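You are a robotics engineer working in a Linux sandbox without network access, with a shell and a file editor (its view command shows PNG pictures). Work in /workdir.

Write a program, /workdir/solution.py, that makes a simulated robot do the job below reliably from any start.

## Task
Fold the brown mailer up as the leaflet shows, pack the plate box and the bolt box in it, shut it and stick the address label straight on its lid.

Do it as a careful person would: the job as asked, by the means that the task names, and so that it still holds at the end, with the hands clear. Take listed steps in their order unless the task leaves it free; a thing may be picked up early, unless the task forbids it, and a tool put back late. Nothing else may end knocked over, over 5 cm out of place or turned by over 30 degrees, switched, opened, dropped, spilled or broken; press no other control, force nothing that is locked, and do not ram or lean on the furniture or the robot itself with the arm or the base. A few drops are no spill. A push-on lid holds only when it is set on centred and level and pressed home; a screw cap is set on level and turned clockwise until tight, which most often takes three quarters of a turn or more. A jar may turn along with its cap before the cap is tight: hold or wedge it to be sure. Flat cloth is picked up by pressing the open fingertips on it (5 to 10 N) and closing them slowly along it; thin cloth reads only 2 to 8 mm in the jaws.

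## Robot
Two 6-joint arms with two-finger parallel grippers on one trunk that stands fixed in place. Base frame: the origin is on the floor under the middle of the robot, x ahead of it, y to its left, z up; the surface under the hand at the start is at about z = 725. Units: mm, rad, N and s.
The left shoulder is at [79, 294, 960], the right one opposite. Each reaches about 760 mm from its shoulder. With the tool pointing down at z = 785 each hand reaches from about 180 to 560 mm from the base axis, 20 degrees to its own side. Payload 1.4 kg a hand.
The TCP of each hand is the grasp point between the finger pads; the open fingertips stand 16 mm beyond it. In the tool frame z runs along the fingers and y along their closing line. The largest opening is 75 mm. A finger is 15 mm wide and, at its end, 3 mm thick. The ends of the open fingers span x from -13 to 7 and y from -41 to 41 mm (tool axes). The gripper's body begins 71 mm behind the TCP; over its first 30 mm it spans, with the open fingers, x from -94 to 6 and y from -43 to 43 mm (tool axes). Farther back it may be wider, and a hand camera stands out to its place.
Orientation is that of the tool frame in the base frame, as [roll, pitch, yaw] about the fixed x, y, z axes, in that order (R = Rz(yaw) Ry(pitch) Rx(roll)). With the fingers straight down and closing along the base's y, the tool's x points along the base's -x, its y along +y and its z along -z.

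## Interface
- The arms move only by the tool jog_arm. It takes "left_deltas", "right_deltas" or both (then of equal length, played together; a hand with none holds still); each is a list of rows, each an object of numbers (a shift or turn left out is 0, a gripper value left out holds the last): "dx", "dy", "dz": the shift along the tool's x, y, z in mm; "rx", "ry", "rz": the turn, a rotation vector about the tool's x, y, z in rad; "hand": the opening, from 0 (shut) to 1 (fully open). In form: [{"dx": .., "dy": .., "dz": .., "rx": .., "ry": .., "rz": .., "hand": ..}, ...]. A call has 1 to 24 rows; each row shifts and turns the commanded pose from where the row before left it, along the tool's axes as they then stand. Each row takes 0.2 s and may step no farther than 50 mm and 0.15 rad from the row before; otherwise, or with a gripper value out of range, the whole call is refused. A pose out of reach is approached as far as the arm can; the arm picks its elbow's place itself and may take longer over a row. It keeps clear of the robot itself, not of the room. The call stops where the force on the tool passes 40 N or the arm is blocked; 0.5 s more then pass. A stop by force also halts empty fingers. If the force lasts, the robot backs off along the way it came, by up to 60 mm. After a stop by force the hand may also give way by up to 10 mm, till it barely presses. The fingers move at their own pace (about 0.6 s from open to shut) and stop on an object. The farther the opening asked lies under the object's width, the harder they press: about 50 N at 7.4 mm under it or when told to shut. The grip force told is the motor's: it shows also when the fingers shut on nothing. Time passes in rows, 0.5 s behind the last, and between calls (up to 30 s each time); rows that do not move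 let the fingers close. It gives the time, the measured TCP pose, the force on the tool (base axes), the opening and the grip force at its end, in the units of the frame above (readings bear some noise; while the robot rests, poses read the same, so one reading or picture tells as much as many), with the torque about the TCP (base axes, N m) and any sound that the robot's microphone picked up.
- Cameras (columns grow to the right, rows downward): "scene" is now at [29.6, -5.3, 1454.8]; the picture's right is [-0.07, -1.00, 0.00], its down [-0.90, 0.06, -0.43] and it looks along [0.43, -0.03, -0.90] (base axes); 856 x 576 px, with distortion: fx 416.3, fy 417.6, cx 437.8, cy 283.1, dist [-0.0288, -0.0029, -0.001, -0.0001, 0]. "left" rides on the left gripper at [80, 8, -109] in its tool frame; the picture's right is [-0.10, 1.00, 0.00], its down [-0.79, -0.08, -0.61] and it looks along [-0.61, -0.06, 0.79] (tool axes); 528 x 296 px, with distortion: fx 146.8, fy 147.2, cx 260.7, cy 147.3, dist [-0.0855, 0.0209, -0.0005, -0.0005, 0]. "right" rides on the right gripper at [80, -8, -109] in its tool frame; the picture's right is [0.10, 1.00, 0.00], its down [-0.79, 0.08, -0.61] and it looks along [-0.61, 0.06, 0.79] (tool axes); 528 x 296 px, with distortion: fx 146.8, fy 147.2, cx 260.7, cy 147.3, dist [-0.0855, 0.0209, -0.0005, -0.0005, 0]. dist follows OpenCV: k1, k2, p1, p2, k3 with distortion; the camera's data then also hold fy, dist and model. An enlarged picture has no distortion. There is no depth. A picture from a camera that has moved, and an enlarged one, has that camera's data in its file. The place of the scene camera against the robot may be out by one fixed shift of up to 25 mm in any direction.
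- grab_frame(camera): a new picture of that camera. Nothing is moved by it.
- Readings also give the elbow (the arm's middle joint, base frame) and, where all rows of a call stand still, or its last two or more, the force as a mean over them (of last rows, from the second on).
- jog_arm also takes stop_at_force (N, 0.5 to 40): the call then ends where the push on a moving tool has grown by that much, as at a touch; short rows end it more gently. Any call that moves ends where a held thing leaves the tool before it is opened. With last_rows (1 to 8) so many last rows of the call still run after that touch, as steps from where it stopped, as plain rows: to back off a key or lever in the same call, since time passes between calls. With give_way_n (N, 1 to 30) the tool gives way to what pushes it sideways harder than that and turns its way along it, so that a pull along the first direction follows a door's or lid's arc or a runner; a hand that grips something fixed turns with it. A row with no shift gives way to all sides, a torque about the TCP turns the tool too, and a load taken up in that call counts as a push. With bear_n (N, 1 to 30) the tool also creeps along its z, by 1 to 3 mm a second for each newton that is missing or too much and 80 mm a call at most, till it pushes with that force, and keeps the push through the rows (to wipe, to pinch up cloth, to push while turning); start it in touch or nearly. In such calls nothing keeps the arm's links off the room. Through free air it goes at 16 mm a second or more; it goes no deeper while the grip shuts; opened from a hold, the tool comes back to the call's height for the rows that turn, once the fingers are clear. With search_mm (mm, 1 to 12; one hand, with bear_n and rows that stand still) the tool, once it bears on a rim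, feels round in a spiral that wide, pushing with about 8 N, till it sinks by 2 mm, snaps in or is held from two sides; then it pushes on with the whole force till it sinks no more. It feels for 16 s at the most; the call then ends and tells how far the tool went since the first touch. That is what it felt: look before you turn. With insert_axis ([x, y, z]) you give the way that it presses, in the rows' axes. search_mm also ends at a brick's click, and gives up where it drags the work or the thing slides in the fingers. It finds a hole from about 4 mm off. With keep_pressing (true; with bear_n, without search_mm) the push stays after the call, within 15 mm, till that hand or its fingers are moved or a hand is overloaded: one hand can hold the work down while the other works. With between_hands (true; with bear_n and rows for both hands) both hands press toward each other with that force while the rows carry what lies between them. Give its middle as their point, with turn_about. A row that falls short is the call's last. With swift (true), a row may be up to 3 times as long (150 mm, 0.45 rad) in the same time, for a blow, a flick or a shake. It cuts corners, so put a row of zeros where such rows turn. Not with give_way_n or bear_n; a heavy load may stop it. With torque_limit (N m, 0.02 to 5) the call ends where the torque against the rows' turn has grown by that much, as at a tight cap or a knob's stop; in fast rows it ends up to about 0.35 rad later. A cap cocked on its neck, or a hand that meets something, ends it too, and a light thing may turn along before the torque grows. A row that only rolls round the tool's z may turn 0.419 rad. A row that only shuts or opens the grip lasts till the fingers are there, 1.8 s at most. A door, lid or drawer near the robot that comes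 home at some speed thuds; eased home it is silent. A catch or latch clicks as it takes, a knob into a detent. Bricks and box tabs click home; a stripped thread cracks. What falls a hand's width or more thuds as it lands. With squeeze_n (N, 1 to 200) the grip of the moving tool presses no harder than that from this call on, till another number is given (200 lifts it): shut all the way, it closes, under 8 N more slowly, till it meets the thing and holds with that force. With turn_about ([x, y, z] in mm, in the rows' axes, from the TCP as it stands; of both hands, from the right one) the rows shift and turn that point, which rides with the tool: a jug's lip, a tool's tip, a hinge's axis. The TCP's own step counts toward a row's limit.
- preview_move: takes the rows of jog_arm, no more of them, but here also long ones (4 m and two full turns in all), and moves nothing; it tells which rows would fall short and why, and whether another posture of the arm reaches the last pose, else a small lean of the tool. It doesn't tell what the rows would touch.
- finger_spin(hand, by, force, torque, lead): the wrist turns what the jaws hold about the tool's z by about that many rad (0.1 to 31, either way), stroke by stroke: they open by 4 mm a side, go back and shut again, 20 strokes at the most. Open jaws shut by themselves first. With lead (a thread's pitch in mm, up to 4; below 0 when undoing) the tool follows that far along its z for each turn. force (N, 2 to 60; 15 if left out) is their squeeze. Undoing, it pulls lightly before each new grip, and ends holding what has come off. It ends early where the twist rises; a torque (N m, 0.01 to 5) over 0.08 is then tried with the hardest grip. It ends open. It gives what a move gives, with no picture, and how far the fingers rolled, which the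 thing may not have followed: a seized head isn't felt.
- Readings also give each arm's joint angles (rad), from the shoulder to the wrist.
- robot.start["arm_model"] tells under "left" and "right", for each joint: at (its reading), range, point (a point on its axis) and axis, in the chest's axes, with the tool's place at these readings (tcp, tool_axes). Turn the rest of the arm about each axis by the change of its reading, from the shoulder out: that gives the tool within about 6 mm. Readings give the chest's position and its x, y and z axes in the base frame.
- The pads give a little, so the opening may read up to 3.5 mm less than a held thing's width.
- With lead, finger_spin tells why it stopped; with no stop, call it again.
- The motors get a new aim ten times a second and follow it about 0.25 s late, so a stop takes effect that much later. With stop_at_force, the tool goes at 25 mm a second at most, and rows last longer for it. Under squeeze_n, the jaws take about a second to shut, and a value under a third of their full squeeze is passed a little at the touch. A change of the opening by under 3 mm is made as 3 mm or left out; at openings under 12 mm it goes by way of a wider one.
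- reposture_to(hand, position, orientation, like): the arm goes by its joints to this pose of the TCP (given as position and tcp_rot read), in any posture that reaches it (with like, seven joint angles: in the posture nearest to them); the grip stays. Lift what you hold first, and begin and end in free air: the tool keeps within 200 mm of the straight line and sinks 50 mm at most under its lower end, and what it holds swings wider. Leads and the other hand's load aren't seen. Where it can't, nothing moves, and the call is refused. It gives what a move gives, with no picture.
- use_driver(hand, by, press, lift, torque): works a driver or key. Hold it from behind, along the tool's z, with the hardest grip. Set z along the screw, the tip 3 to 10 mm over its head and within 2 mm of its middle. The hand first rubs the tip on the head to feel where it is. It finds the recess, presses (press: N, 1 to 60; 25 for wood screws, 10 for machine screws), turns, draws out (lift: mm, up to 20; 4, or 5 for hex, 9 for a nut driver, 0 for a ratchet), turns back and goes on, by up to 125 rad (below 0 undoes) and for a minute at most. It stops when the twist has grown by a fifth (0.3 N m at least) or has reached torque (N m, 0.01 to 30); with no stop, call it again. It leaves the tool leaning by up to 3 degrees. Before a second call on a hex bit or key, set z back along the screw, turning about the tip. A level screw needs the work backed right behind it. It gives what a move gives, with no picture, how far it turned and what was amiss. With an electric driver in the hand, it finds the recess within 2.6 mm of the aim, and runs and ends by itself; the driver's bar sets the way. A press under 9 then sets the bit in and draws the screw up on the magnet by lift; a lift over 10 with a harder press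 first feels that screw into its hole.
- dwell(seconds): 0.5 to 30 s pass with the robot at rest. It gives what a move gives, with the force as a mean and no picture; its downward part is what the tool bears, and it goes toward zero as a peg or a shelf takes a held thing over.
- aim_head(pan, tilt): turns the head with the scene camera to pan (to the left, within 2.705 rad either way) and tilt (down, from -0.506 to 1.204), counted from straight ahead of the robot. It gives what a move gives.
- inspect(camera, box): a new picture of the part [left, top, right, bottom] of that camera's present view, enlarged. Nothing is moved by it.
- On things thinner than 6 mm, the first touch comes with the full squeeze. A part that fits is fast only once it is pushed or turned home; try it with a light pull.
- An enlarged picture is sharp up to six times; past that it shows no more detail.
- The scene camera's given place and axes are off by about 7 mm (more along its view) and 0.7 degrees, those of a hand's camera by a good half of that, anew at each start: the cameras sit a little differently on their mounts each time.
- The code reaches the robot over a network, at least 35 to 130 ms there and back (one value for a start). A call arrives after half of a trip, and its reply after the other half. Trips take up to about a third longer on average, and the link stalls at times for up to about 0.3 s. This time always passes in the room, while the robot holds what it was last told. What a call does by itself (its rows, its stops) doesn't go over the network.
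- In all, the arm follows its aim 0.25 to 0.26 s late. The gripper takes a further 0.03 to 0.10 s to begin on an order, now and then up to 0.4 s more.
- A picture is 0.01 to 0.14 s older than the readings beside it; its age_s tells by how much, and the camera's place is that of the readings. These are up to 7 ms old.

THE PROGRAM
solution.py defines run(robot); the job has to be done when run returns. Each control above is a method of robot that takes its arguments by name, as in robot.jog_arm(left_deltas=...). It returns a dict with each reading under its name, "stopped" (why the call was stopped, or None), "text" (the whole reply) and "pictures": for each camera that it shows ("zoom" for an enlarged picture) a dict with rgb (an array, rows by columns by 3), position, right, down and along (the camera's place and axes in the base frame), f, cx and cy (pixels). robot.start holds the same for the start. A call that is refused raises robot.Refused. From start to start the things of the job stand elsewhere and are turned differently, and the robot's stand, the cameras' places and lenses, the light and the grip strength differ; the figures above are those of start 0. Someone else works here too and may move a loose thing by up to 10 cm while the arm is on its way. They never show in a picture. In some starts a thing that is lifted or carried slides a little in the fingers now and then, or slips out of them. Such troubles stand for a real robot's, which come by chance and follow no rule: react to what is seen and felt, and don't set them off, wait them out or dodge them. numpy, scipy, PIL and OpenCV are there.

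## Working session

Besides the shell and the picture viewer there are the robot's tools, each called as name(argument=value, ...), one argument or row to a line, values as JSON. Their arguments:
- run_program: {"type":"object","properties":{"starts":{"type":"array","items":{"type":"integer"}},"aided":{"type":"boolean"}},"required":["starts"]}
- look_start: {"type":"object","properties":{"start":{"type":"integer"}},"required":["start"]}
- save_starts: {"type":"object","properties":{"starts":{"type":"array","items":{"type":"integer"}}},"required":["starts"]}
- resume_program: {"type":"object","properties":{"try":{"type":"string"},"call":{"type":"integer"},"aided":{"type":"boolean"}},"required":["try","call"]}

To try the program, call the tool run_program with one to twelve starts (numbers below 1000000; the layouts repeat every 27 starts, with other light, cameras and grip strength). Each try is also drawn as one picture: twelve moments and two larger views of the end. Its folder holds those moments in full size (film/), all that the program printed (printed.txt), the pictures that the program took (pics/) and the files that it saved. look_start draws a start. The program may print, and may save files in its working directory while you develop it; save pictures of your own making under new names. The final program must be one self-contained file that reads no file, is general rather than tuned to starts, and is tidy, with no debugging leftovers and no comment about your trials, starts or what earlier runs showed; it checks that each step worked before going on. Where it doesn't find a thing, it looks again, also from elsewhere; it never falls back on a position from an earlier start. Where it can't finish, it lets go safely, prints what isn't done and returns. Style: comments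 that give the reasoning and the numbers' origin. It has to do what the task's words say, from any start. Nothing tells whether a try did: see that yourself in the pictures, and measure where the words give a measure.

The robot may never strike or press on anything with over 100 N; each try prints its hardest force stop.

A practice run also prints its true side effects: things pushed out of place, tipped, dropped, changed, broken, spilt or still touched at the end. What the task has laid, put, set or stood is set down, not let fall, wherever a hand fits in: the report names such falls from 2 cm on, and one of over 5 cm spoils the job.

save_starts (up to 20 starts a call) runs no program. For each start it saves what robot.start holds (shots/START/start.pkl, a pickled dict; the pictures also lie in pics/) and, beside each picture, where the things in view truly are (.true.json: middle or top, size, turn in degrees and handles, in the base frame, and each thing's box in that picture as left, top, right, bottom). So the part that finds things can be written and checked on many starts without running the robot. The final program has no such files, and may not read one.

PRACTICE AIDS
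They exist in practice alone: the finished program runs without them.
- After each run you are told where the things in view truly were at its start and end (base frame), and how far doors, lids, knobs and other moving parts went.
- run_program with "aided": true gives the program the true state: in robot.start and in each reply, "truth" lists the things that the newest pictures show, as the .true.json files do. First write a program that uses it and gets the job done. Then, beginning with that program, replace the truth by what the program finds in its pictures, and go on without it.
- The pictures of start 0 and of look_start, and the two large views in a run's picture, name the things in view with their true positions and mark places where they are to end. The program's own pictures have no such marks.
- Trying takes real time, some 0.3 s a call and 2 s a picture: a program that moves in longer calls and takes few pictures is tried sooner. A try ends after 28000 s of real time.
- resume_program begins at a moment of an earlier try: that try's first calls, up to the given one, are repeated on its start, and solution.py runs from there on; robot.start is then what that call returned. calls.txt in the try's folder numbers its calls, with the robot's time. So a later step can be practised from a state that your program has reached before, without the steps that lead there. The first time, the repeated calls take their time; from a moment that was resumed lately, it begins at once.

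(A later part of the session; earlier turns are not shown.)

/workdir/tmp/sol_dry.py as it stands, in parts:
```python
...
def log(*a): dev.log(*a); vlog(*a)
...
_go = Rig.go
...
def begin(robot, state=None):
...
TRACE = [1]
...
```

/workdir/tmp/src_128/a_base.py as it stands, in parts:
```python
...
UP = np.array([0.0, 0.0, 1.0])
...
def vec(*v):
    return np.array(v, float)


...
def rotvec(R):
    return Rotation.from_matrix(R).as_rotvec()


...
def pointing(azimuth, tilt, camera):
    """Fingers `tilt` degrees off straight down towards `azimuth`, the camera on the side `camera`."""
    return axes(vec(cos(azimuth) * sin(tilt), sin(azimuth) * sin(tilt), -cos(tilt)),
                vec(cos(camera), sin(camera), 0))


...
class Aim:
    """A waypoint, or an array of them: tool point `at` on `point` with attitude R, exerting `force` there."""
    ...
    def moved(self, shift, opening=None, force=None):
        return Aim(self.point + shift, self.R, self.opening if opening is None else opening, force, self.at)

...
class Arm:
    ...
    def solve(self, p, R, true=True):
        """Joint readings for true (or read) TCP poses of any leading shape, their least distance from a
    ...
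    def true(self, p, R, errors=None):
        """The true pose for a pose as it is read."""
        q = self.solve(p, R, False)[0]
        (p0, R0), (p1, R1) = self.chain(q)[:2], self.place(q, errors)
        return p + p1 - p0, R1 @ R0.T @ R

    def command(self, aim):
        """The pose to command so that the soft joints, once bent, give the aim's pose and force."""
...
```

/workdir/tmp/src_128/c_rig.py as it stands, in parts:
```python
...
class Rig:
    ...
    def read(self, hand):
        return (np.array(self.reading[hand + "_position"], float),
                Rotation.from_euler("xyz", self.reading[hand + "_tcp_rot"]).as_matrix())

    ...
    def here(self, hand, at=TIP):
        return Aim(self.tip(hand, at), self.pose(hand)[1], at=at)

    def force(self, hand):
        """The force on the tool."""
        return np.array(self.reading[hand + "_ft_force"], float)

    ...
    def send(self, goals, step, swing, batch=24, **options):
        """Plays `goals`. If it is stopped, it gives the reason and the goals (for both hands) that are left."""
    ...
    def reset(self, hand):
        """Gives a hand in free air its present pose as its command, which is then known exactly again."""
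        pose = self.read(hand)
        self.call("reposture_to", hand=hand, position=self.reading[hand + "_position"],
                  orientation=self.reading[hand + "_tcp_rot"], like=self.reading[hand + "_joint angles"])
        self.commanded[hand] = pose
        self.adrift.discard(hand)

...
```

```bash
cd /workdir; cat devlayer.py; cat V; cat S
```

```text
# ================= development layer =================
import os, sys, json, pickle, time
sys.path.insert(0, '/workdir')
import dev
from dev import log
np.set_printoptions(precision=0, suppress=True, linewidth=200)
Job.dry = 'DRY' in os.environ
TRUTH = {}
SHORT = {'front wall': 'front', 'back wall': 'back', 'outer wall': 'outer', 'wall top': 'top', 'inner wall': 'inner', 'lid wing': 'wing', 'tuck flap': 'tuck'}
def pname(n):
    n = n.replace('brown mailer ', '')
    for a, b in SHORT.items(): n = n.replace(a, b)
    return n
def sname(n): return pname(n).replace('left ', 'L').replace('right ', 'R').replace('front ear', 'fe').replace('back ear', 'be')
class Counted:
    def __init__(s, robot): s._r = robot; s.n = 0; s.start = robot.start; s.Refused = robot.Refused; s.take(robot.start)
    def take(s, r):
        for t in r.get('truth') or []: TRUTH[t['name']] = t
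        if r.get('truth'): LAST[0] = r['truth']
        if 'zoom' in (r.get('pictures') or {}): PICS[0] = r['pictures']['zoom']
    def __getattr__(s, k):
        f = getattr(s._r, k)
        def g(*a, **kw):
            r = f(*a, **kw); s.n += 1; s.take(r); return r
        return g
VERB = [0]; SEEN = {}
def vlog(*a):
    with open('verbose.txt', 'a') as f: print(re.sub(r' +', ' ', ' '.join(map(str, a)).replace('. ', ' ').replace('.]', ']').replace('[ ', '[')), file=f)
def log(*a): dev.log(*a); vlog(*a)
def moved():
    out = [f"{sname(n)}={t['now']:.0f}" for n, t in sorted(TRUTH.items()) if 'now' in t and abs(t['now'] - SEEN.get(n, 0)) > 1.5 and not SEEN.update({n: t['now']})]
    t = TRUTH.get('brown mailer')
    if t:
        v = np.r_[t['centre'], 2 * t['yaw']]
        if np.abs(v - SEEN.get('m', 0)).max() > 2.5: SEEN['m'] = v; out.append(f"M{np.array(t['centre'])}{t['yaw']:.0f}")
    return '| ' + ' '.join(out) if out else ''
_jog = Rig.call
def jog(s, control, **kw):
    _jog(s, control, **kw); r = s.reading
    if control != 'jog_arm' and 'click' not in r['text']: return
    extra = [l for l in r['text'].split('\n') if l and not l.startswith(('left_', 'right_', 'chest', 'time', 'head', 'left joints', 'right joints'))]
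    extra = [e for e in extra if not e.startswith('stops so far')]
    if extra: log(f"{r['time_s']:.0f}s", *[e[:200] for e in extra])
    if r.get('stopped') and 'held thing' not in r['stopped']:
        vlog('   STOP', *[f"{h[0]} F{s.force(h)} T{np.array(r[h + '_wrist_torque']) * 10} q{np.degrees(r[h + '_joint angles'])} m{s.margin(h, *s.pose(h)):.2f}" for h in HANDS], str({k: v for k, v in kw.items() if 'deltas' not in k}))
Rig.call = jog
_go = Rig.go
def go(s, paths, **kw):
    ln = sys._getframe(1); ln = ln.f_back if ln.f_code.co_name in ('play', 'touch', 'press') else ln
    where = f"{ln.f_code.co_name}:{ln.f_lineno}"
    if Job.dry:
        for h, path in paths.items():
            path = path if isinstance(path, list) else [path]
            m = s.margin(h, *stack(path)).min()
            cm = [s.arms[h].command(a) for a in path]
            mc = s.margin(h, np.array([c[0] for c in cm]), np.array([c[1] for c in cm])).min()
            g = min(gap(arm_balls(s.arms[h], *c, a.opening or 0), arm_balls(s.arms[OTHER[h]], *s.commanded[OTHER[h]], s.opening(OTHER[h]))) for a, c in zip(path, cm)) if h == list(paths)[0] else 99
            if min(m, mc) < 0.08 or g < 15: log('WARN', where, h, f'margin {m:.2f} cmd {mc:.2f} gap {g:.0f}')
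    if Job.dry and JOB.mailer is not None and ln.f_code.co_name != 'travel':
        for h, path in paths.items():
            if h == JOB.holding: continue
            path = path if isinstance(path, list) else [path]
            for a in path:
                c, r = s.balls(h, a, a.opening if a.opening is not None else s.opening(h)); far = np.linalg.norm(c - a.point, axis=1) > 50
                for n, cloud in JOB.things.items():
                    d = (cKDTree(cloud).query(c)[0] - r).min()
                    if d < 10: log('NEAR', where, h, n, f'{d:.0f}', JOB.mailer.local(a.point))
                for n in PANELS:
                    d = (cKDTree(JOB.mailer(card_points(JOB.angles, [n]))).query(c[far])[0] - r[far]).min()
                    if d < 6: log('NEAR', where, h, n, f'{d:.0f}', JOB.mailer.local(a.point))
    _go(s, paths, **kw)
    if not Job.dry and JOB.mailer is not None:
        vlog(f"{s.reading['time_s']:.0f}s {where}", *[f"{h[0]} e{JOB.mailer.R.T @ (s.tip(h, s.aims[h].at) - s.aims[h].point)} F{JOB.mailer.R.T @ s.force(h)} w{s.opening(h):.0f}/{s.reading[h + '_gripper_force']:.0f}" + (f" lag{s.commanded[h][0] - s.read(h)[0]}{np.degrees(rotvec(s.commanded[h][1] @ s.read(h)[1].T))} q{np.degrees(s.reading[h + '_joint angles'])}" if VERB[0] > 1 else '') for h in HANDS if h in paths or h == JOB.holding], moved())
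Rig.go = go
def note(s, *t): log('  ', *t)
Job.note = note
STRIP = []; DEC = [0]; ONLY = ['']
def addstrip(rgb, tag):
    im = cv2.resize(np.ascontiguousarray(rgb[:, :, ::-1]), (480, 323), interpolation=cv2.INTER_AREA)
    im = (255 * (im / 255.) ** 0.7).astype('uint8'); cv2.putText(im, f'{len(STRIP)} {tag}', (5, 22), 0, 0.7, (0, 255, 255), 2); STRIP.append(im)
    k = (len(STRIP) - 1) // 12 * 12; L = STRIP[k:]; L = L + [im * 0] * (-len(L) % 4)
    cv2.imwrite(f'strip{k // 12}.jpg', np.vstack([np.hstack(L[i:i + 4]) for i in range(0, len(L), 4)]))
def snap(s, tag='', at=(0, 0, 50), half=120, cam='scene', box=None):
    if s.dry: return
    if cam == 'scene':
        if not hasattr(s, '_scene'): s._scene = s.robot.grab_frame(camera='scene')['pictures']['scene']
        u, v = dev.project(s._scene, s.mailer(*at))[0]; hv = half * 576 / 856
        u = np.clip(u, half, 856 - half); v = np.clip(v, hv, 575 - hv); box = [u - half, v - hv, u + half, v + hv]
    r = s.robot.inspect(camera=cam, box=[int(b) for b in box]) if box is not None else s.robot.grab_frame(camera=cam)
    addstrip(r['pictures']['zoom' if box is not None else cam]['rgb'], tag); tr = r.get('truth') or []
    log(f"SNAP {len(STRIP) - 1} {s.rig.reading['time_s']:.0f}s {tag}:", *sorted(f"{sname(t['name'])}={t['now']:.{DEC[0]}f}" for t in tr if 'now' in t and abs(t['now']) > 1.5 and re.search(ONLY[0], t['name'])),
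        *[f"| {t['centre']} yaw {t['yaw']:.0f} tilt {t['tilt']}" for t in tr if t['name'] == 'brown mailer'],
        *[f"| {t['name'][:5]} {Frame(TRUTH['brown mailer']['centre'], TRUTH['brown mailer']['yaw']).local(t['centre'])} {wrap(2 * (t['yaw'] - TRUTH['brown mailer']['yaw'])) / 2:.1f} t{t.get('tilt')}" for t in tr if t['name'] in WATCH])
WATCH = []
Job.snap = snap
def block(centre, yaw, size):
    g = np.meshgrid(*[np.linspace(-a / 2, a / 2, int(a / 12) + 2) for a in size])
    return Frame(centre, yaw)(np.stack(g, -1).reshape(-1, 3))
def true_look(s, fresh=True):
    if s.dry and s.mailer is not None: return
    if fresh and not s.dry: s.robot.grab_frame(camera='scene')
    t = TRUTH['brown mailer']; s.mailer = Frame([*t['centre'][:2], 725.], t['yaw'])
    for k in ('plate box', 'bolt box'):
        if k in TRUTH: t = TRUTH[k]; s.things[k] = block(t['centre'], t['yaw'], t['size'])
    if 'address label' in TRUTH and 'feeder' not in s.things:
        t = TRUTH['address label']; f = Frame([*t['centre'][:2], 762], t['yaw'])
        s.things['feeder'] = np.vstack([block(f(0, 46, 0), f.yaw, (120, 118, 75)), block(f(0, 0, 38), f.yaw, (90, 75, 1))])
    for n, t in TRUTH.items():
        if 'now' in t: s.angles[pname(n)] = t['now']
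def shift(job, hand, spot, goal, n=8):
    a = job.mailer
    job.slide(hand, spot, [Frame(a.origin + (goal.origin - a.origin) * t, a.yaw + wrap(goal.yaw - a.yaw) * t) for t in np.linspace(0, 1, n)[1:]])
def begin(robot, state=None):
    global JOB
    robot = Counted(robot); robot.start = dict(robot.start)
    if 'arm_model' not in robot.start: robot.start['arm_model'] = pickle.load(open('/workdir/shots/0/start.pkl', 'rb'))['arm_model']
    if 'scene' not in robot.start.get('pictures', {}) or 'left' not in robot.start['pictures']: robot.start['pictures'] = pickle.load(open('/workdir/shots/0/start.pkl', 'rb'))['pictures']
    JOB = job = Job(robot); job.base_calls = 0; job.gauge = None
    if state:
        d = pickle.load(open(state, 'rb'))
        job.rig.commanded = d['cmd']; job.rig.aims = {h: Aim(*a) for h, a in d['aims'].items()}; job.mailer = Frame(*d['mailer']); job.angles = d['angles']; job.things = d['things']; job.blocks = {k: Block(*v) for k, v in d.get('blocks', {}).items()}; job.base_calls = d['n']; job.holding = d.get('holding'); job.edge = d.get('edge', 0); job.packed = d.get('packed', set()); job.tried = d.get("tried", []); job.locked = d.get('locked', {h for h in HANDS if job.bent(f'{h} outer', f'{h} top', f'{h} inner') > 250})
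        for h, e in d.get('errors', {}).items(): job.rig.arms[h].errors = e
        job.scene_error = d.get('scene_error', job.scene_error); job.scene = d.get('scene', job.scene); job.rig.mounts = d.get('mounts', job.rig.mounts); job.gauge = d.get('gauge')
        for k, v in d['truth'].items(): TRUTH.setdefault(k, v)
        if Job.dry: robot._r.set(d['cmd'], d['open'])
    return job
def mark(job, name, quiet=False):
    n = job.base_calls + job.robot.n
    pickle.dump(dict(cmd=job.rig.commanded, aims={h: (a.point, a.R, a.opening, a.force, a.at) for h, a in job.rig.aims.items()}, mailer=(job.mailer.origin, job.mailer.yaw),
                     angles=job.angles, things=job.things, blocks={k: (b.centre, b.R, b.size) for k, b in job.blocks.items()}, n=n, holding=job.holding, edge=job.edge, packed=job.packed, tried=job.tried, locked=job.locked, errors={h: job.rig.arms[h].errors for h in HANDS}, scene_error=job.scene_error, scene=job.scene, mounts=job.rig.mounts, gauge=job.gauge, truth=TRUTH, open={h: job.rig.opening(h) for h in HANDS}), open(f'{name}.pkl', 'wb'))
    open('marks.txt', 'a').write(f'{name} {n}\n')
def overlay(job, view, card, tag=''):
    im = np.ascontiguousarray(view.rgb.astype('uint8')); k = 960 / im.shape[1]; im = cv2.resize(im, None, fx=k, fy=k, interpolation=cv2.INTER_CUBIC)
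    keep, points, pixels, normals, on = card.rim(view)
    for p, o in zip(pixels, on): cv2.circle(im, tuple(np.round(((p + .5) * k - .5) * 8).astype(int)), 12, (0, 0, 255) if o else (255, 0, 0), -1, cv2.LINE_AA, 3)
    addstrip(im, tag)
LOOKS = [0]
def shown(job, view, card, doubts):
    T = {pname(t['name']): t['now'] for t in LAST[0] if 'now' in t}
    if SHOW[0] > 1 or (SHOW[0] and doubts): overlay(job, view, card, job.what)
    log('      true/seen', *[f"{sname(n)}={T[n]:.0f}/{card.angles[n]:.0f}{'!' if abs(T[n] - card.angles[n]) > 9 else ''}" for n in sorted(T) if abs(T[n] - job.told.get(n, 0)) > 2.5 or abs(T[n] - card.angles[n]) > 9],
        *[f"| err {card.frame.origin[:2] - t['centre'][:2]} {wrap(card.frame.yaw - t['yaw']):.1f}" for t in LAST[0] if t['name'] == 'brown mailer'])
    job.told = {**job.told, **T}; LOOKS[0] += 1
    pickle.dump(dict(png=cv2.imencode('.png', PICS[0]['rgb'])[1], pic={k: v for k, v in PICS[0].items() if k != 'rgb'}, balls=view.balls, error=job.scene_error, mailer=(job.mailer.origin, job.mailer.yaw),
                     prior=job.angles, doubts=doubts, truth=T, what=job.what, place=[(t['centre'], t['yaw']) for t in LAST[0] if t['name'] == 'brown mailer']), open(f'look{LOOKS[0]:02d}.pkl', 'wb'))
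Job.told = {}; Job.what = ''; PICS = [None]
def begun(job, what, count):
    job.what = re.sub('^the | is not| does not', '', what)[:22]
    log(f"== {job.rig.reading['time_s']:.0f}s {job.what}{' RETRY' * bool(count)}")
    if not count and not job.dry: mark(job, re.sub(' ', '_', job.what), quiet=True)
Job.begun = begun
SHOW = [1]; LAST = [[]]
Job.shown = shown
_look = Job.look
Job.look = lambda s, *a, **k: 1.0 if s.dry else _look(s, *a, **k)
def true_things(job):
    m, a = job.mailer, dict(job.angles); job.mailer = None; true_look(job, False)
    if m is not None: job.mailer, job.angles = m, a
def tr(job, tag, hand='left', cam=True):
    r = job.rig.reading
    tag = f"{tag} w{r[hand + '_gripper_width']:.0f} F{job.mailer.R.T @ job.rig.force(hand)}"
    if cam: job.snap(tag, cam=hand, box=[170, 90, 360, 218])
    else: job.snap(tag)

TRACE = [1]
Job.trace = lambda job, tag, hand: tr(job, tag, hand, TRACE[0] == 2) if TRACE[0] else None
if Job.dry:
    _pose = Rig.pose
    Rig.pose = lambda s, h: (s.aims[h].tcp, s.aims[h].R) if hasattr(s, 'aims') else _pose(s, h)
def home(job): job.park()
def guarded(f):
    def run(robot):
        if Job.dry: return f(robot)
        t0 = time.time()
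        try: f(robot)
        except Exception as e:
            import traceback
            log('CRASH', repr(e)[:200], *[f'{t.name}:{t.lineno}' for t in traceback.extract_tb(e.__traceback__)][1:])
            try: JOB.snap('crash')
            except Exception: pass
        log(f'END real {time.time() - t0:.0f}s cpu {time.process_time():.0f}s sim {JOB.rig.reading["time_s"]:.0f}s calls {JOB.robot.n}')
    return run

def seen_block(job, view, block):
    if not SHOW[0] or job.dry: return
    im = np.ascontiguousarray(view.rgb.astype('uint8')); k = 960 / im.shape[1]; im = cv2.resize(im, None, fx=k, fy=k, interpolation=cv2.INTER_CUBIC)
    for p in block.rim(view)[1]: cv2.circle(im, tuple(np.round(((p + .5) * k - .5) * 8).astype(int)), 12, (255, 0, 0), -1, cv2.LINE_AA, 3)
    addstrip(im, 'block')
Job.seen_block = seen_block
if Job.dry:
    fit_block = lambda view, name, block, *a: (block, 1.0, 1.0)
    def dry_sight(job, names, camera='scene'):
        for n in names:
            t = TRUTH['address label' if n == 'label' else n]
            if n not in job.blocks: job.remember(n, Block(t['centre'], yawed(t['yaw']), SIZES[n]))
            if n == 'label' and n not in job.things: job.remember(n, Block(job.mailer(LABEL_SPOT), job.mailer.R, SIZES[n]))
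        return []
    Job.sight = dry_sight
    def dry_find(job):
        t = TRUTH['brown mailer']; job.mailer = Frame([*t['centre'][:2], 725.], t['yaw'])
    Job.find_mailer = dry_find
    Job.calibrate = lambda job: True
    _edge = locate_edge
    def locate_leaflet(view, z):
        e = _edge(view, z); f = TRUTH['address label']['centre']; y1 = np.clip(f[1] + 250, -150, 50)
        P = np.array([(e + 440, y, z + h) for y in np.arange(y1 - 420, y1, 10) for h in (0, 40, 80)] + [(x, y1, z + h) for x in np.arange(e + 440, 900, 10) for h in (0, 40, 80)])
        return P[cKDTree(JOB.mailer(card_points({}))).query(P)[0] > 25]

def truepose(job, hand):
    view = job.view(hand); eye, R0 = view.eye.copy(), view.R.copy()
    card, found, cov = fit_card([view], Card(job.mailer, job.angles), {"camera": (8, 3)}, (25, 16, 12, 8, 5, 4, 3, 3))
    Q = view.R @ R0.T; p, R = job.rig.pose(hand)
    return view.eye + Q @ (p - eye), Q @ R, share(found), view, card
#!/bin/bash
# ./V run 'start regex' lines : compact verbose log from a match on
cd /workdir; d=runs/$1; [ -d $d ] || d=$(ls -d runs/$1* | head -1)
grep -v travel $d/verbose.txt | sed -E 's/ r e\[[^]]*\] F(\[[^]]*\]) w62[^ ]*/ r\1/; s/ l e\[[^]]*\] F(\[[^]]*\]) w62[^ ]*/ l\1/; s/^([0-9]+)s ([a-z_]+):[0-9]+/\1 \2/; s/\(the readings are from after the stop\); the commanded pose is now the measured one//; s/; the commanded pose is now the measured one//' | awk -v p="$2" '$0~p{f=1} f' | grep -vE "${X:-^\$}" | cut -c1-${W:-150} | head -${3:-40}
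#!/usr/bin/env python3
# ./S 107 : short summary of all runs with that number
import sys,glob,re
for d in sorted(glob.glob(f'/workdir/runs/{sys.argv[1]}_*'),key=lambda d:int(d.split('start')[-1])):
    try: L=open(d+'/log.txt').read().split('\n')
    except Exception: print(d,'no log'); continue
    out=[]; step=''
    for l in L:
        l=re.sub(r' +',' ',l.replace('. ',' ').replace('.]',']')).strip()
        if l.startswith('=='):
            step=' '.join(l.split()[1:6])
            if 'RETRY' in l: out.append('R:'+l[3:-6])
        elif 'BLOCKED' in l: out.append(f'B@{step.split(" ")[0]}:'+l.split(': ',1)[-1][:60] if ': ' in l else l)
        elif l.startswith(('CRASH','END')): out.append(l[:150])
        elif l.startswith('SNAP') and ('done' in l or 'crash' in l): out.append(re.sub(r'[LR](be|fe|inner|outer|top)=(8[4-9]|9[0-6]) ','',l)[:260])
        elif re.search('thud|crack|fell',l): out.append(l[:80])
    print(d.split('/')[-1],'|',' ; '.join(out))
```

```bash
cd /workdir; sed -n 826,846p runs/128_start13/verbose.txt | cut -c1-260; sed -n 872,890p runs/128_start13/verbose.txt | cut -c1-260; grep -n "1382\|138[0-9]\.\|139[0-9]\." runs/128_start13/calls.txt | cut -c1-300 | head; cat tmp/lag.py
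```

```text
1362s roll_side:2053 l e[3 -6 -7] F[-0 -0 4] w41/1 r e[2 -0 -1] F[-0 1 18] w62/0 | Lbe=97 Lfe=96 Linner=72 Ltop=45
1363s roll_side:2053 l e[4 -6 -6] F[-0 -0 2] w44/0 r e[2 -0 -1] F[-0 1 19] w62/0 
1364s roll_side:2053 l e[5 -5 -4] F[-0 -3 6] w38/1 r e[2 0 -1] F[-2 1 18] w62/0 | Lbe=94 Lfe=94 Linner=81 Ltop=42
1366s roll_side:2063 l e[10 8 15] F[-1 -8 12] w24/51 r e[0 1 -1] F[0 0 20] w62/0 | Lbe=89 Lfe=90 Linner=111 Louter=90 Ltop=32 M[416 159 726]-102
1368s latch_side:2079 l e[2 2 1] F[-2 -4 10] w23/32 r e[0 1 -1] F[-1 2 18] w62/0 | back=77
1371s latch_side:2082 l e[5 2 -0] F[1 -3 10] w24/12 r e[0 1 -1] F[-2 1 18] w62/0 | Ltop=37
1374s latch_side:2082 l e[5 0 -3] F[1 1 11] w23/8 r e[0 1 -1] F[-0 1 20] w62/0 | back=79 Linner=113 Ltop=40
1376s latch_side:2082 l e[5 -0 -4] F[-0 1 12] w23/6 r e[0 1 -1] F[-1 1 20] w62/0 | Ltop=44
1377s latch_side:2082 l e[5 -1 -4] F[-0 2 13] w23/6 r e[0 1 -1] F[-0 1 20] w62/0 | Ltop=46
1378s latch_side:2082 l e[5 -1 -6] F[-0 3 12] w23/6 r e[0 1 -1] F[0 1 19] w62/0 | Ltop=49
1379s latch_side:2082 l e[5 -2 -6] F[-1 3 9] w23/5 r e[0 1 -1] F[-0 0 20] w62/0 | back=81 Linner=115 Ltop=51
1380s latch_side:2089 l e[1 -5 -7] F[-2 0 19] w13/16 r e[0 1 -1] F[-0 1 21] w62/0 | front=82 Linner=124
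1382s stopped in row 3 (left hand): the arm was blocked; the commanded pose is now the measured one
 STOP l F[-1 4 10] T[-6 15 -5] q[ 7 29 0 146 -45 90 -7] m0.51 r F[-1 1 2] T[-0 -1 -0] q[47 66 0 56 50 82 -31] m0.61 {'squeeze_n': 24}
1398s stopped in row 10 (left hand): the arm was blocked; the commanded pose is now the measured one
 STOP l F[2 1 2] T[-6 5 -2] q[ 8 28 0 147 -48 90 -6] m0.48 r F[-1 -1 0] T[0 -0 0] q[47 65 0 56 50 82 -31] m0.61 {}
1414s stopped in row 3 (left hand): the arm was blocked; the commanded pose is now the measured one
 STOP l F[-0 2 5] T[-3 9 -3] q[ 8 28 0 147 -47 90 -4] m0.48 r F[-0 2 5] T[-0 -0 0] q[47 66 0 56 50 83 -32] m0.61 {'squeeze_n': 24}
 BLOCKED the left side wall is not locked: stopped in row 3 (left hand): the arm was blocked; the commanded pose is now the measured one
1432s recover:2551 l e[-2 -2 -1] F[1 1 -1] w23/0 r e[-2 -2 -1] F[-0 1 18] w62/0 | back=83 front=78 Linner=72 Louter=52 Ltop=35 M[416 156 726]-100
1437s recover:2551 r e[-0 -1 -4] F[1 -1 -0] w74/0 
1478s track:1860 l e[11 1 0] F[-2 2 -1] w75/0 r e[0 -2 -2] F[2 0 18] w62/0 | Louter=89
1480s roll_side:2053 l e[ 0 -10 -9] F[-0 1 1] w48/0 r e[2 0 -2] F[1 -1 19] w62/0 | Lbe=92 Linner=85 Louter=87
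1481s roll_side:2053 l e[ 1 -12 -12] F[-1 0 1] w43/0 r e[2 -0 -2] F[0 -0 18] w62/0 | Lbe=89 Linner=89 Ltop=40
1482s roll_side:2053 l e[ 1 -11 -12] F[1 -0 0] w38/0 r e[2 0 -2] F[1 -1 18] w62/0 | Linner=93
1484s roll_side:2063 l e[5 -3 7] F[-0 -9 12] w22/47 r e[2 0 -2] F[0 0 18] w62/0 | Linner=113 Louter=90 M[419 155 726]-101
1486s latch_side:2079 l e[0 -1 -1] F[-1 -1 6] w19/30 r e[2 0 -2] F[1 1 20] w62/0 | Linner=115 Ltop=44
1488s latch_side:2082 l e[4 -1 -1] F[-0 1 5] w19/12 r e[2 0 -2] F[-0 -1 18] w62/0 | back=81 Ltop=50
1492s latch_side:2082 l e[2 -5 -8] F[-1 5 6] w14/5 r e[2 0 -2] F[0 -1 19] w62/0 | Linner=121 Ltop=55
1494s latch_side:2082 l e[ 2 -13 -13] F[-1 4 9] w13/6 r e[2 0 -2] F[1 -0 20] w62/0 | front=82 Ltop=58
1495s latch_side:2082 l e[ 2 -11 -3] F[0 -5 29] w12/7 r e[2 0 -2] F[-1 -1 18] w62/0 | Linner=118 Ltop=61
1497s stopped in row 2 (left hand): the arm was blocked; the commanded pose is now the measured one
 STOP l F[1 2 4] T[-3 4 -2] q[ 9 28 0 147 -46 93 -6] m0.48 r F[-0 0 -0] T[0 0 0] q[46 66 0 55 51 82 -31] m0.57 {'squeeze_n': 9}
1512s stopped in row 9 (left hand): the arm was blocked; the commanded pose is now the measured one
 STOP l F[-0 2 4] T[-3 4 -1] q[ 9 29 0 147 -47 93 -6] m0.48 r F[0 -0 -0] T[0 1 0] q[46 66 0 55 51 82 -31] m0.57 {}
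1531s stopped in row 3 (left hand): the arm was blocked; the commanded pose is now the measured one
 STOP l F[-0 0 2] T[-1 2 -1] q[ 9 29 0 147 -48 92 -5] m0.48 r F[2 1 0] T[0 -0 -0] q[46 66 0 56 50 82 -31] m0.59 {'squeeze_n': 9}
 BLOCKED the left side wall is not locked: stopped in row 3 (left hand): the arm was blocked; the commanded pose is now the measured one
1549s recover:2551 l e[1 -0 -2] F[-0 1 -1] w25/0 r e[-0 -0 -0] F[1 0 18] w62/0 | back=83 front=78 Lfe=87 Linner=72 Louter=52 Ltop=38 M[422 153 726]-101
1553s recover:2551 r e[-4 1 -3] F[0 1 -1] w75/0 
662:662 1380.4 s jog_arm
663:663 1382.2 s jog_arm
664:664 1384.3 s dwell
665:665 1385.5 s dwell
666:666 1386.6 s dwell
667:667 1387.8 s dwell
668:668 1388.9 s dwell
669:669 1390.0 s dwell
670:670 1391.1 s dwell
671:671 1392.3 s dwell
def lag(h, q, F, at):
    arm = job.rig.arms[h]; q = np.radians(np.array(q, float))[[0,1,3,4,5,6]]
    p, R = arm.place(q); a = Aim(p + R @ at, R, 0, np.array(F, float), at)
    p1, R1 = arm.command(a); p0, R0 = arm.command(a.moved(0))
    q1 = arm.solve(p1, R1, False)[0]
    print(h, F, 'lag', (p1 - p0).round(), np.linalg.norm(p1 - p0).round(), 'rot', np.degrees(np.linalg.norm(rotvec(R1 @ R0.T))).round(1), 'dq', np.degrees(q1 - q).round(1))
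np.set_printoptions(precision=1)
lag('left', [16,31,0,146,-50,103,13], (0,0,-16), PALM)
lag('left', [16,31,0,146,-50,103,13], (0,0,-14), TIP)
lag('left', [34,33,0,133,-20,131,37], (0,0,-25), PALM)
lag('left', [25,35,0,134,-33,114,18], (0,0,-29), PALM)
lag('right', [57,55,0,83,14,136,51], (0,0,-24), PALM)
lag('right', [19,77,0,41,62,68,87], (0,0,-16), TIP)
lag('right', [19,77,0,41,62,68,87], (0,0,-26), TIP)
lag('right', [24,50,0,93,8,81,-18], (4,6,-11), TIP)
lag('left', [30,38,0,114,6,60,-28], (0,5,-20), TIP)
```

```bash
cd /workdir; cat src/a_base.py | sed -n 1,280p
```

```text
import contextlib
import itertools
import re

import cv2
import numpy as np
from scipy import ndimage
from scipy.spatial import cKDTree
from scipy.spatial.transform import Rotation

UP = np.array([0.0, 0.0, 1.0])
HANDS = ("left", "right")
OTHER = {"left": "right", "right": "left"}
# The sign of the mailer's x on each hand's side (x runs to the robot's right, y to the lid).
SIDE = {"left": -1, "right": 1}


class GiveUp(Exception):
    """The job cannot go on; the text says what is not done."""


class Blocked(Exception):
    """A move ended before its last row."""


# ---------------------------------------------------------------- geometry

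def vec(*v):
    return np.array(v, float)


def unit(v):
    return v / np.maximum(np.linalg.norm(v, axis=-1, keepdims=True), 1e-12)


def turn(rotvec):
    return cv2.Rodrigues(np.asarray(rotvec, float))[0]


def rotvec(R):
    return Rotation.from_matrix(R).as_rotvec()


def sin(deg):
    return np.sin(np.radians(deg))


def cos(deg):
    return np.cos(np.radians(deg))


def wrap(deg):
    return (deg + 180) % 360 - 180


def yawed(deg):
    return Rotation.from_rotvec(np.radians(deg)[..., None] * UP).as_matrix()


def axes(z, x):
    """The tool attitude with its fingers along z and its camera side as near to x as can be."""
    z = unit(np.asarray(z, float))
    x = unit(x - z * (x @ z))
    return np.column_stack([x, np.cross(z, x), z])


def pointing(azimuth, tilt, camera):
    """Fingers `tilt` degrees off straight down towards `azimuth`, the camera on the side `camera`."""
    return axes(vec(cos(azimuth) * sin(tilt), sin(azimuth) * sin(tilt), -cos(tilt)),
                vec(cos(camera), sin(camera), 0))


class Frame:
    """A place on the table, or an array of them: an origin and a turn about the vertical."""

    def __init__(self, origin, yaw):
        self.origin, self.yaw = np.asarray(origin, float), np.asarray(yaw, float)
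        self.R = yawed(self.yaw)

    def __call__(self, *p):
        return self.origin + (self.R @ np.asarray(p[0] if len(p) == 1 else p, float)[..., None])[..., 0]

    def __getitem__(self, index):
        return Frame(self.origin[index], self.yaw[index])

    def local(self, p):
        return ((np.asarray(p, float) - self.origin)[..., None, :] @ self.R)[..., 0, :]

    def inverse(self):
        return Frame(self.local(np.zeros(3)), -self.yaw)


def cheapest_chain(costs, links):
    """One option for each station, such that their costs and those of the links between them sum to least."""
    total, choices = costs[0], []
    for cost in costs[1:]:
        ways = total + links
        choices.append(ways.argmin(1))
        total = cost + ways.min(1)
    chain = [total.argmin()]
    for choice in choices[::-1]:
        chain.insert(0, choice[chain[0]])
    return chain, total.min()


# ---------------------------------------------------------------- the arms

# The middle of the shut fingertips in the tool frame (task sheet: 16 mm beyond the TCP).
TIP = vec(1, 0, 16)
OPEN = 75.0
# The edge of the gripper's body behind the fingers' straight side (task sheet).
PALM = vec(6, 0, -71)


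def fingertip(R, towards, opening=OPEN):
    """The tool point at the tip of that finger which lies towards the given direction. The tip is
    12 mm wide, so a leaning finger stands on its lower corner."""
    return TIP + vec(-6 * np.clip(R[2, 0] / 0.15, -1, 1), np.sign(R[:, 1] @ towards) * (opening / 2 + 1), 0)


def leading(R, push):
    """The point of the shut fingertips (12 by 5 mm) that comes first in the direction `push`."""
    return TIP + np.clip(unit(push) @ R / 0.3, -1, 1) * (6, 2.5, 0)


def _attitudes(step=13):
    tilts = np.arange(0, 80, step)
    ways = [(a, t) for t in tilts for a in np.linspace(0, 360, int(360 * sin(t) / step) + 1, endpoint=False)]
    return np.array([pointing(a, t, a) @ yawed(roll) for a, t in ways for roll in range(0, 360, 20)])


# All attitudes with the fingers pointing below the level, and what it costs to swing from one to another.
ATTITUDES = _attitudes()
SWING = np.degrees(np.arccos(np.clip((np.inner(*[ATTITUDES.reshape(-1, 9).astype(np.float32)] * 2) - 1) / 2, -1, 1)))
SWING_COST = np.where(SWING < 25, 0.02 * SWING ** 2, np.inf)


class Aim:
    """A waypoint, or an array of them: tool point `at` on `point` with attitude R, exerting `force` there."""

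    def __init__(self, point, R, opening=None, force=None, at=TIP):
        self.point, self.R, self.opening, self.at = np.asarray(point, float), R, opening, at
        self.force = np.zeros(3) if force is None else np.asarray(force, float)

    @property
    def tcp(self):
        return self.point - self.R @ self.at

    def moved(self, shift, opening=None, force=None):
        return Aim(self.point + shift, self.R, self.opening if opening is None else opening, force, self.at)

    def placed(self, frame):
        """The same waypoint, given in `frame` (or in each of many), in base coordinates."""
        return Aim(frame(self.point), frame.R @ self.R, self.opening, frame.R @ self.force, self.at)


class Arm:
    """Kinematics of one arm, with its link lengths taken from robot.start["arm_model"]."""

    JOINTS = [0, 1, 3, 4, 5, 6]       # the third of the seven readings is no joint and stays 0
    # N m per rad: the torque read over how far each joint stays behind its command.
    # The links bend by another 6 % of that, which only the hand's camera shows.
    STIFFNESS = vec(80, 80, 80, 10, 10, 10) / 1.06

    # What the calibration may find, as standard deviations: offsets of the six joints (degrees), a shift
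    # of the whole arm (mm), and the hand camera's shift (mm) and turn (degrees) on its mount.
    SLACK = vec(1, 1, 1, 4, 4, 4, 10, 10, 10, 3, 3, 3, 0.4, 0.4, 0.4)

    def __init__(self, model, chest):
        self.errors = np.zeros(len(self.SLACK))
        self.load = np.zeros((0, 4))       # balls that fill what the hand carries
        pick = lambda key: np.array(model[key], float)[self.JOINTS]
        self.rest, self.range = pick("at"), pick("range")
        self.points, self.axes = pick("point") + chest, unit(pick("axis"))
        self.crosses = np.cross(np.eye(3), self.axes[:, None])
        self.tcp = np.array(model["tcp"]) + chest
        u, _, v = np.linalg.svd(np.array(model["tool_axes"]).T)
        self.R = u @ v
        # With all joints at zero the arm stands upright, which lays its lengths bare.
        p, R, pts, axs = self.chain(np.zeros(6))
        self.sign = -np.sign(axs[0, 2])
        self.foot, self.shoulder = pts[0], pts[1]
        self.upper = np.linalg.norm(pts[2] - pts[1])
        fore = pts[3] - pts[2]
        self.fore, self.crank = np.linalg.norm(fore), np.arctan2(fore[0], fore[2])
        wrist = vec(pts[5, 0], pts[4, 1], pts[4, 2])
        self.neck, self.wrist = np.linalg.norm(wrist - pts[3]), R.T @ (wrist - p)

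    def chain(self, q):
        """TCP poses and the joints' points and axes, for joint angles of any leading shape."""
        R, t, pts, axs = np.eye(3) + 0 * q[..., :1, None], 0 * q[..., :3], [], []
        for i, (point, axis, cross) in enumerate(zip(self.points, self.axes, self.crosses)):
            pts.append(R @ point + t)
            axs.append(R @ axis)
            angle = q[..., i, None, None] - self.rest[i]
            R = R + R @ (np.sin(angle) * cross + (1 - np.cos(angle)) * (cross @ cross))
            t = pts[-1] - R @ point
        return R @ self.tcp + t, R @ self.R, np.stack(pts, -2), np.stack(axs, -2)

    def solve(self, p, R, true=True):
        """Joint readings for true (or read) TCP poses of any leading shape, their least distance from a
        limit (negative if out of reach), and the places of shoulder, elbow, wrist pitch joint and wrist."""
        dot = lambda a, b: (a * b).sum(-1)
        offsets, shift = np.radians(self.errors[:6]) * true, self.errors[6:9] * true
        wrist = p - shift + R @ self.wrist
        azimuth = np.arctan2(wrist[..., 1] - self.foot[1], wrist[..., 0] - self.foot[0])
        out = np.stack([np.cos(azimuth), np.sin(azimuth), 0 * azimuth], -1)
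        across = np.cross(UP, out)
        z, x = R[..., 2], R[..., 0]
        pitch = np.arctan2(dot(z, out), z[..., 2]) % (2 * np.pi)
        neck = np.sin(pitch)[..., None] * out + np.cos(pitch)[..., None] * UP
        joint = wrist - self.neck * neck
        shoulder = vec(*self.foot[:2], self.shoulder[2]) + (self.shoulder[0] - self.foot[0]) * out
        r, h = dot(joint - shoulder, out), (joint - shoulder)[..., 2]
        bend = (r * r + h * h - self.upper ** 2 - self.fore ** 2) / (2 * self.upper * self.fore)
        gamma = np.arccos(np.clip(bend, -1, 1))
        q2 = np.arctan2(r, h) - np.arctan2(self.fore * np.sin(gamma), self.upper + self.fore * np.cos(gamma))
        q3 = gamma - self.crank
        x0 = np.cos(pitch)[..., None] * out - np.sin(pitch)[..., None] * UP
        q = np.stack([-self.sign * azimuth, q2, q3, pitch - q2 - q3,
                      np.arccos(np.clip(-self.sign * dot(z, across), -1, 1)),
                      -self.sign * np.arctan2(dot(np.cross(x0, x), z), dot(x0, x))], -1) - offsets
        margin = np.minimum(q - self.range[:, 0], self.range[:, 1] - q).min(-1)
        # A nearly stretched elbow counts as a limit too: there the arm cannot push along itself.
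        margin = np.minimum(margin, 3 * (0.94 - bend))
        elbow = shoulder + self.upper * (np.sin(q2)[..., None] * out + np.cos(q2)[..., None] * UP)
        return q, margin, np.stack([shoulder, elbow, joint, wrist], -2) + shift

    def place(self, q, errors=None):
        """The true pose at these joint readings."""
        errors = self.errors if errors is None else errors
        p, R = self.chain(q + np.radians(errors[:6]))[:2]
        return p + errors[6:9], R

    def true(self, p, R, errors=None):
        """The true pose for a pose as it is read."""
        q = self.solve(p, R, False)[0]
        (p0, R0), (p1, R1) = self.chain(q)[:2], self.place(q, errors)
        return p + p1 - p0, R1 @ R0.T @ R

    def command(self, aim):
        """The pose to command so that the soft joints, once bent, give the aim's pose and force."""
        q = self.solve(aim.tcp, aim.R)[0]
        p0, R0, pts, axs = self.chain(q + np.radians(self.errors[:6]))
        levers = np.cross(axs, (aim.point - self.errors[6:9])[..., None, :] - pts)
        p1, R1 = self.chain(q + (levers * aim.force[..., None, :]).sum(-1) / 1000 / self.STIFFNESS)[:2]
        return aim.tcp + p1 - p0 - self.errors[6:9], R1 @ np.swapaxes(R0, -1, -2) @ aim.R


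def hand_balls(opening):
    """Balls (x, y, z, radius; tool frame) that fill fingers, slide, motor and camera."""
    finger = [(1, 1, 13, 3), (-4, 3, 0, 6), (-2, 4, -15, 7), (-20, 4, -12, 6), (-2, 7, -32, 9),
              (-22, 7, -32, 9), (-42, 6, -32, 8)]
    balls = [(x, s * (opening / 2 + y), z, r) for x, y, z, r in finger for s in (-1, 1)]
    balls += [(x, s * (opening / 2 + 10), -58, 13) for x in (-6, -32, -58, -85) for s in (-1, 1)]
    balls += [(x, y, -86, 20) for x in (-12, -44, -76) for y in (-26, 0, 26)]
    balls += [(-44, 0, -120, 34), (-44, 0, -166, 40), (10, 0, -127, 9), (35, 0, -127, 9),
              (60, 0, -127, 9), (86, 0, -126, 22)]
    return np.array(balls, float)


LINKS = 11       # so many of an arm's balls, the last, fill the wrist's motor and the links


def arm_balls(arm, p, R, opening):
    """Centres (leading shape of p, ball, 3) and radii of the balls that fill a whole arm."""
    hand = np.vstack([hand_balls(opening), arm.load])
    joints = arm.solve(p, R)[2]
    t = np.linspace(0.2, 1, 5)[:, None]
    links = [joints[..., i, None, :] * (1 - t) + joints[..., i + 1, None, :] * t for i in (0, 1)]
    shoulder, elbow, joint, wrist = np.moveaxis(joints, -2, 0)
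    motor = wrist + 65 * unit(np.cross(wrist - joint, np.cross(elbow - shoulder, joint - elbow)))
    centres = p[..., None, :] + hand[:, :3] @ np.swapaxes(R, -1, -2)
    return np.concatenate([centres, motor[..., None, :]] + links, -2), np.r_[hand[:, 3], 35, np.full(10, 42.0)]


def gap(a, b):
    """The least distance between two sets of balls."""
    distance = np.linalg.norm(a[0][..., :, None, :] - b[0][..., None, :, :], axis=-1)
    return (distance - a[1][:, None] - b[1]).min((-1, -2))
```

```bash
cd /workdir; cat build.sh; cat > exp.py <<'EOF'
@guarded
def run(robot):
    job = begin(robot); rig = job.rig; TRACE[0] = 0
    np.set_printoptions(precision=1)
    h = 'right'
    def lag():
        p, R = rig.read(h); c = rig.commanded[h]; arm = rig.arms[h]
        dq = np.degrees(arm.solve(*c, False)[0] - arm.solve(p, R, False)[0])
        return f"pos {np.linalg.norm(c[0] - p):.0f} rot {np.degrees(np.linalg.norm(rotvec(c[1] @ R.T))):.1f} dq {dq} F {rig.force(h)}"
    for (spot, az, tilt, cam), batch, per in [(((400, -420), 0, 0, 0), 24, 1), (((400, -420), 0, 25, 0), 1, 1), (((400, -420), 0, 25, 0), 24, 4), (((400, -420), 180, 20, 0), 1, 1), (((400, -420), 180, 20, 0), 3, 3), (((400, -420), 180, 20, 0), 24, 6), (((400, -420), 90, 25, 0), 1, 1), (((400, -420), 90, 25, 0), 24, 6)]:
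        R = pointing(az, tilt, cam)
        a = Aim(vec(*spot, 725), R, 0)
        _go(rig, {h: a.moved(60 * UP)}); 
        if h in rig.adrift: rig.reset(h)
        _go(rig, {h: [a.moved(10 * UP), a, a.moved(0, force=-5 * UP)]}, step=8)
        b = rig.here(h)
        log('---', az, tilt, 'batch', batch, 'rows', per)
        last = ''
        for f in range(8, 60, 2):
            c = rig.arms[h].command(b.moved(0, force=-f * UP)); p, Rr = rig.read(h)
            want = f"cmd pos {np.linalg.norm(c[0] - p):.0f} rot {np.degrees(np.linalg.norm(rotvec(c[1] @ Rr.T))):.1f} dq {np.degrees(rig.arms[h].solve(*c, False)[0] - rig.arms[h].solve(p, Rr, False)[0])}"
            reason, _ = rig.send([{h: (*c, None)}] * per, 50, 0.15, batch=batch)
            if reason:
                log('  ok  ', last); log('  stop', f, want, reason[:70]); break
            last = f'{f} ' + lag()
        _go(rig, {h: rig.here(h).moved(40 * UP)}, step=10)
EOF
./build.sh exp.py; python3 - <<'EOF'
import json
for s in range(27):
    try:
        t=json.load(open(f'/workdir/shots/{s}/pics/000_scene.true.json'))
    except Exception as e:
        import glob; print(glob.glob(f'/workdir/shots/{s}/*/*true*')[:3]); break
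EOF
```

```text
#!/bin/bash
# ./build.sh exp.py : core + dev layer + experiment -> solution.py
cd /workdir; cat src/[a-y]_*.py > core.py
if [ -n "$1" ]; then cat core.py devlayer.py $1 > solution.py; else cat core.py src/z_*.py > solution.py; fi
```

run_program(
  starts=[4],
  aided=true,
)

```text
start 4: the program ran to its end; ended at 16 s after 12 calls; force stops 0; side effects: none; picture: runs/129_start4/film.png
truly, at the start (base frame, mm): brown mailer middle [526.0, 241.0, 726.0], turned 155.0 degrees; plate box middle [444.0, 441.0, 735.0], turned 16.0 degrees; brown mailer inside top [524.0, 237.0, 728.0], turned 155.0 degrees; bolt box middle [502.0, 601.0, 734.0], turned 44.0 degrees; address label middle [359.0, -178.0, 800.0], turned -62.0 degrees; brown mailer right lid wing middle [337.0, 125.0, 726.0], turned to 0.0 degrees (shut 90.0, open 0.0); brown mailer tuck flap middle [409.0, -5.0, 726.0], turned to -0.0 degrees (shut 90.0, open 0.0); label feeder middle [399.0, -157.0, 762.0], turned -62.0 degrees; brown mailer lid middle [447.0, 74.0, 726.0], turned to -0.0 degrees (shut 90.0, open 0.0); brown mailer right back ear middle [367.0, 214.0, 726.0], turned to 0.0 degrees (shut 90.0, open 0.0); brown mailer back wall middle [486.0, 156.0, 726.0], turned to -0.0 degrees (shut 90.0, open 0.0); brown mailer left lid wing middle [555.0, 21.0, 726.0], turned to 0.0 degrees (shut 90.0, open 0.0); brown mailer right inner wall middle [337.0, 330.0, 726.0], turned to 0.0 degrees (shut 90.0, open 0.0); brown mailer right outer wall middle [399.0, 301.0, 726.0], turned to 0.0 degrees (shut 90.0, open 0.0); brown mailer right wall top middle [368.0, 316.0, 726.0], turned to 0.0 degrees (shut 90.0, open 0.0); brown mailer left back ear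 middle [606.0, 101.0, 726.0], turned to 0.0 degrees (shut 90.0, open 0.0)
truly, at the end (base frame, mm): brown mailer middle [526.0, 241.0, 726.0], turned 155.0 degrees; plate box middle [444.0, 441.0, 735.0], turned 16.0 degrees; brown mailer inside top [524.0, 237.0, 728.0], turned 155.0 degrees; bolt box middle [502.0, 601.0, 734.0], turned 44.0 degrees; address label middle [359.0, -178.0, 800.0], turned -62.0 degrees; label feeder middle [399.0, -157.0, 762.0], turned -62.0 degrees; brown mailer tuck flap middle [409.0, -5.0, 726.0], turned to -0.0 degrees (shut 90.0, open 0.0); brown mailer right inner wall middle [337.0, 330.0, 726.0], turned to 0.0 degrees (shut 90.0, open 0.0); brown mailer left lid wing middle [555.0, 21.0, 726.0], turned to 0.0 degrees (shut 90.0, open 0.0); brown mailer lid middle [447.0, 74.0, 726.0], turned to -0.0 degrees (shut 90.0, open 0.0); brown mailer right wall top middle [368.0, 316.0, 726.0], turned to 0.0 degrees (shut 90.0, open 0.0); brown mailer right front ear middle [446.0, 380.0, 726.0], turned to -0.0 degrees (shut 90.0, open 0.0); leaflet middle [778.0, -210.0, 858.0], turned -82.0 degrees; brown mailer right outer wall middle [399.0, 301.0, 726.0], turned to 0.0 degrees (shut 90.0, open 0.0); brown mailer right lid wing middle [337.0, 125.0, 726.0], turned to 0.0 degrees (shut 90.0, open 0.0)
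truly, parts that move: brown mailer right lid wing turns from 90 (shut) to 0 (open) degrees: 0 at the start, 0 to 0 on the way, 0 at the end; brown mailer tuck flap turns from 90 (shut) to 0 (open) degrees: -0 at the start, -0 to -0 on the way, -0 at the end; brown mailer lid turns from 90 (shut) to 0 (open) degrees: -0 at the start, -0 to -0 on the way, -0 at the end; brown mailer right back ear turns from 90 (shut) to 0 (open) degrees: 0 at the start, 0 to 0 on the way, 0 at the end; brown mailer back wall turns from 90 (shut) to 0 (open) degrees: -0 at the start, -0 to -0 on the way, -0 at the end; brown mailer left lid wing turns from 90 (shut) to 0 (open) degrees: 0 at the start, 0 to 0 on the way, 0 at the end; brown mailer right inner wall turns from 90 (shut) to 0 (open) degrees: 0 at the start, 0 to 0 on the way, 0 at the end; brown mailer right outer wall turns from 90 (shut) to 0 (open) degrees: 0 at the start, 0 to 0 on the way, 0 at the end
```

```bash
cd /workdir; cat runs/129_start4/log.txt
```

```text
4s right hand out of reach, approached as far as the arm can: row 18 (row 18: joint 6 at its end (1 is at the shoulder); short by 9.0 mm and 0.052 rad)
CRASH Blocked('right hand out of reach, approached as far as the arm can: row 18') run:2929 go:501
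END real 9s cpu 1s sim 16s calls 12
```

```bash
cd /workdir; sed -i 's/R = pointing(az, tilt, cam)/R = pointing(az, tilt, 170)/' exp.py; ./build.sh exp.py
```

```text
(no output)
```

run_program(
  starts=[4],
  aided=true,
)

```text
start 4: the program ran to its end; ended at 302 s after 247 calls; force stops 6, the hardest at 43 N; side effects: none; picture: runs/130_start4/film.png
truly, at the start (base frame, mm): brown mailer middle [526.0, 241.0, 726.0], turned 155.0 degrees; plate box middle [444.0, 441.0, 735.0], turned 16.0 degrees; brown mailer inside top [524.0, 237.0, 728.0], turned 155.0 degrees; bolt box middle [502.0, 601.0, 734.0], turned 44.0 degrees; address label middle [359.0, -178.0, 800.0], turned -62.0 degrees; brown mailer right lid wing middle [337.0, 125.0, 726.0], turned to 0.0 degrees (shut 90.0, open 0.0); brown mailer tuck flap middle [409.0, -5.0, 726.0], turned to -0.0 degrees (shut 90.0, open 0.0); label feeder middle [399.0, -157.0, 762.0], turned -62.0 degrees; brown mailer lid middle [447.0, 74.0, 726.0], turned to -0.0 degrees (shut 90.0, open 0.0); brown mailer right back ear middle [367.0, 214.0, 726.0], turned to 0.0 degrees (shut 90.0, open 0.0); brown mailer back wall middle [486.0, 156.0, 726.0], turned to -0.0 degrees (shut 90.0, open 0.0); brown mailer left lid wing middle [555.0, 21.0, 726.0], turned to 0.0 degrees (shut 90.0, open 0.0); brown mailer right inner wall middle [337.0, 330.0, 726.0], turned to 0.0 degrees (shut 90.0, open 0.0); brown mailer right outer wall middle [399.0, 301.0, 726.0], turned to 0.0 degrees (shut 90.0, open 0.0); brown mailer right wall top middle [368.0, 316.0, 726.0], turned to 0.0 degrees (shut 90.0, open 0.0); brown mailer left back ear middle [606.0, 101.0, 726.0], turned to 0.0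 degrees (shut 90.0, open 0.0)
truly, at the end (base frame, mm): brown mailer middle [526.0, 241.0, 726.0], turned 155.0 degrees; plate box middle [444.0, 441.0, 735.0], turned 16.0 degrees; brown mailer inside top [524.0, 237.0, 728.0], turned 155.0 degrees; bolt box middle [502.0, 601.0, 734.0], turned 44.0 degrees; address label middle [359.0, -178.0, 800.0], turned -62.0 degrees; label feeder middle [399.0, -157.0, 762.0], turned -62.0 degrees; strap tab middle [474.0, -775.0, 748.0], turned 2.0 degrees; brown mailer right inner wall middle [337.0, 330.0, 726.0], turned to 0.0 degrees (shut 90.0, open 0.0); strap tab middle [566.0, -775.0, 748.0], turned -3.0 degrees; brown mailer right wall top middle [368.0, 316.0, 726.0], turned to 0.0 degrees (shut 90.0, open 0.0); parts board middle [520.0, -815.0, 735.0], turned -90.0 degrees; brown mailer right front ear middle [446.0, 380.0, 726.0], turned to -0.0 degrees (shut 90.0, open 0.0); brown mailer right outer wall middle [399.0, 301.0, 726.0], turned to 0.0 degrees (shut 90.0, open 0.0); brown mailer tuck flap middle [409.0, -5.0, 726.0], turned to -0.0 degrees (shut 90.0, open 0.0); leaflet middle [778.0, -210.0, 858.0], turned -82.0 degrees
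truly, parts that move: brown mailer right lid wing turns from 90 (shut) to 0 (open) degrees: 0 at the start, 0 to 0 on the way, 0 at the end; brown mailer tuck flap turns from 90 (shut) to 0 (open) degrees: -0 at the start, -0 to -0 on the way, -0 at the end; brown mailer lid turns from 90 (shut) to 0 (open) degrees: -0 at the start, -0 to -0 on the way, -0 at the end; brown mailer right back ear turns from 90 (shut) to 0 (open) degrees: 0 at the start, 0 to 0 on the way, 0 at the end; brown mailer back wall turns from 90 (shut) to 0 (open) degrees: -0 at the start, -0 to -0 on the way, -0 at the end; brown mailer left lid wing turns from 90 (shut) to 0 (open) degrees: 0 at the start, 0 to 0 on the way, 0 at the end; brown mailer right inner wall turns from 90 (shut) to 0 (open) degrees: 0 at the start, 0 to 0 on the way, 0 at the end; brown mailer right outer wall turns from 90 (shut) to 0 (open) degrees: 0 at the start, 0 to 0 on the way, 0 at the end
```

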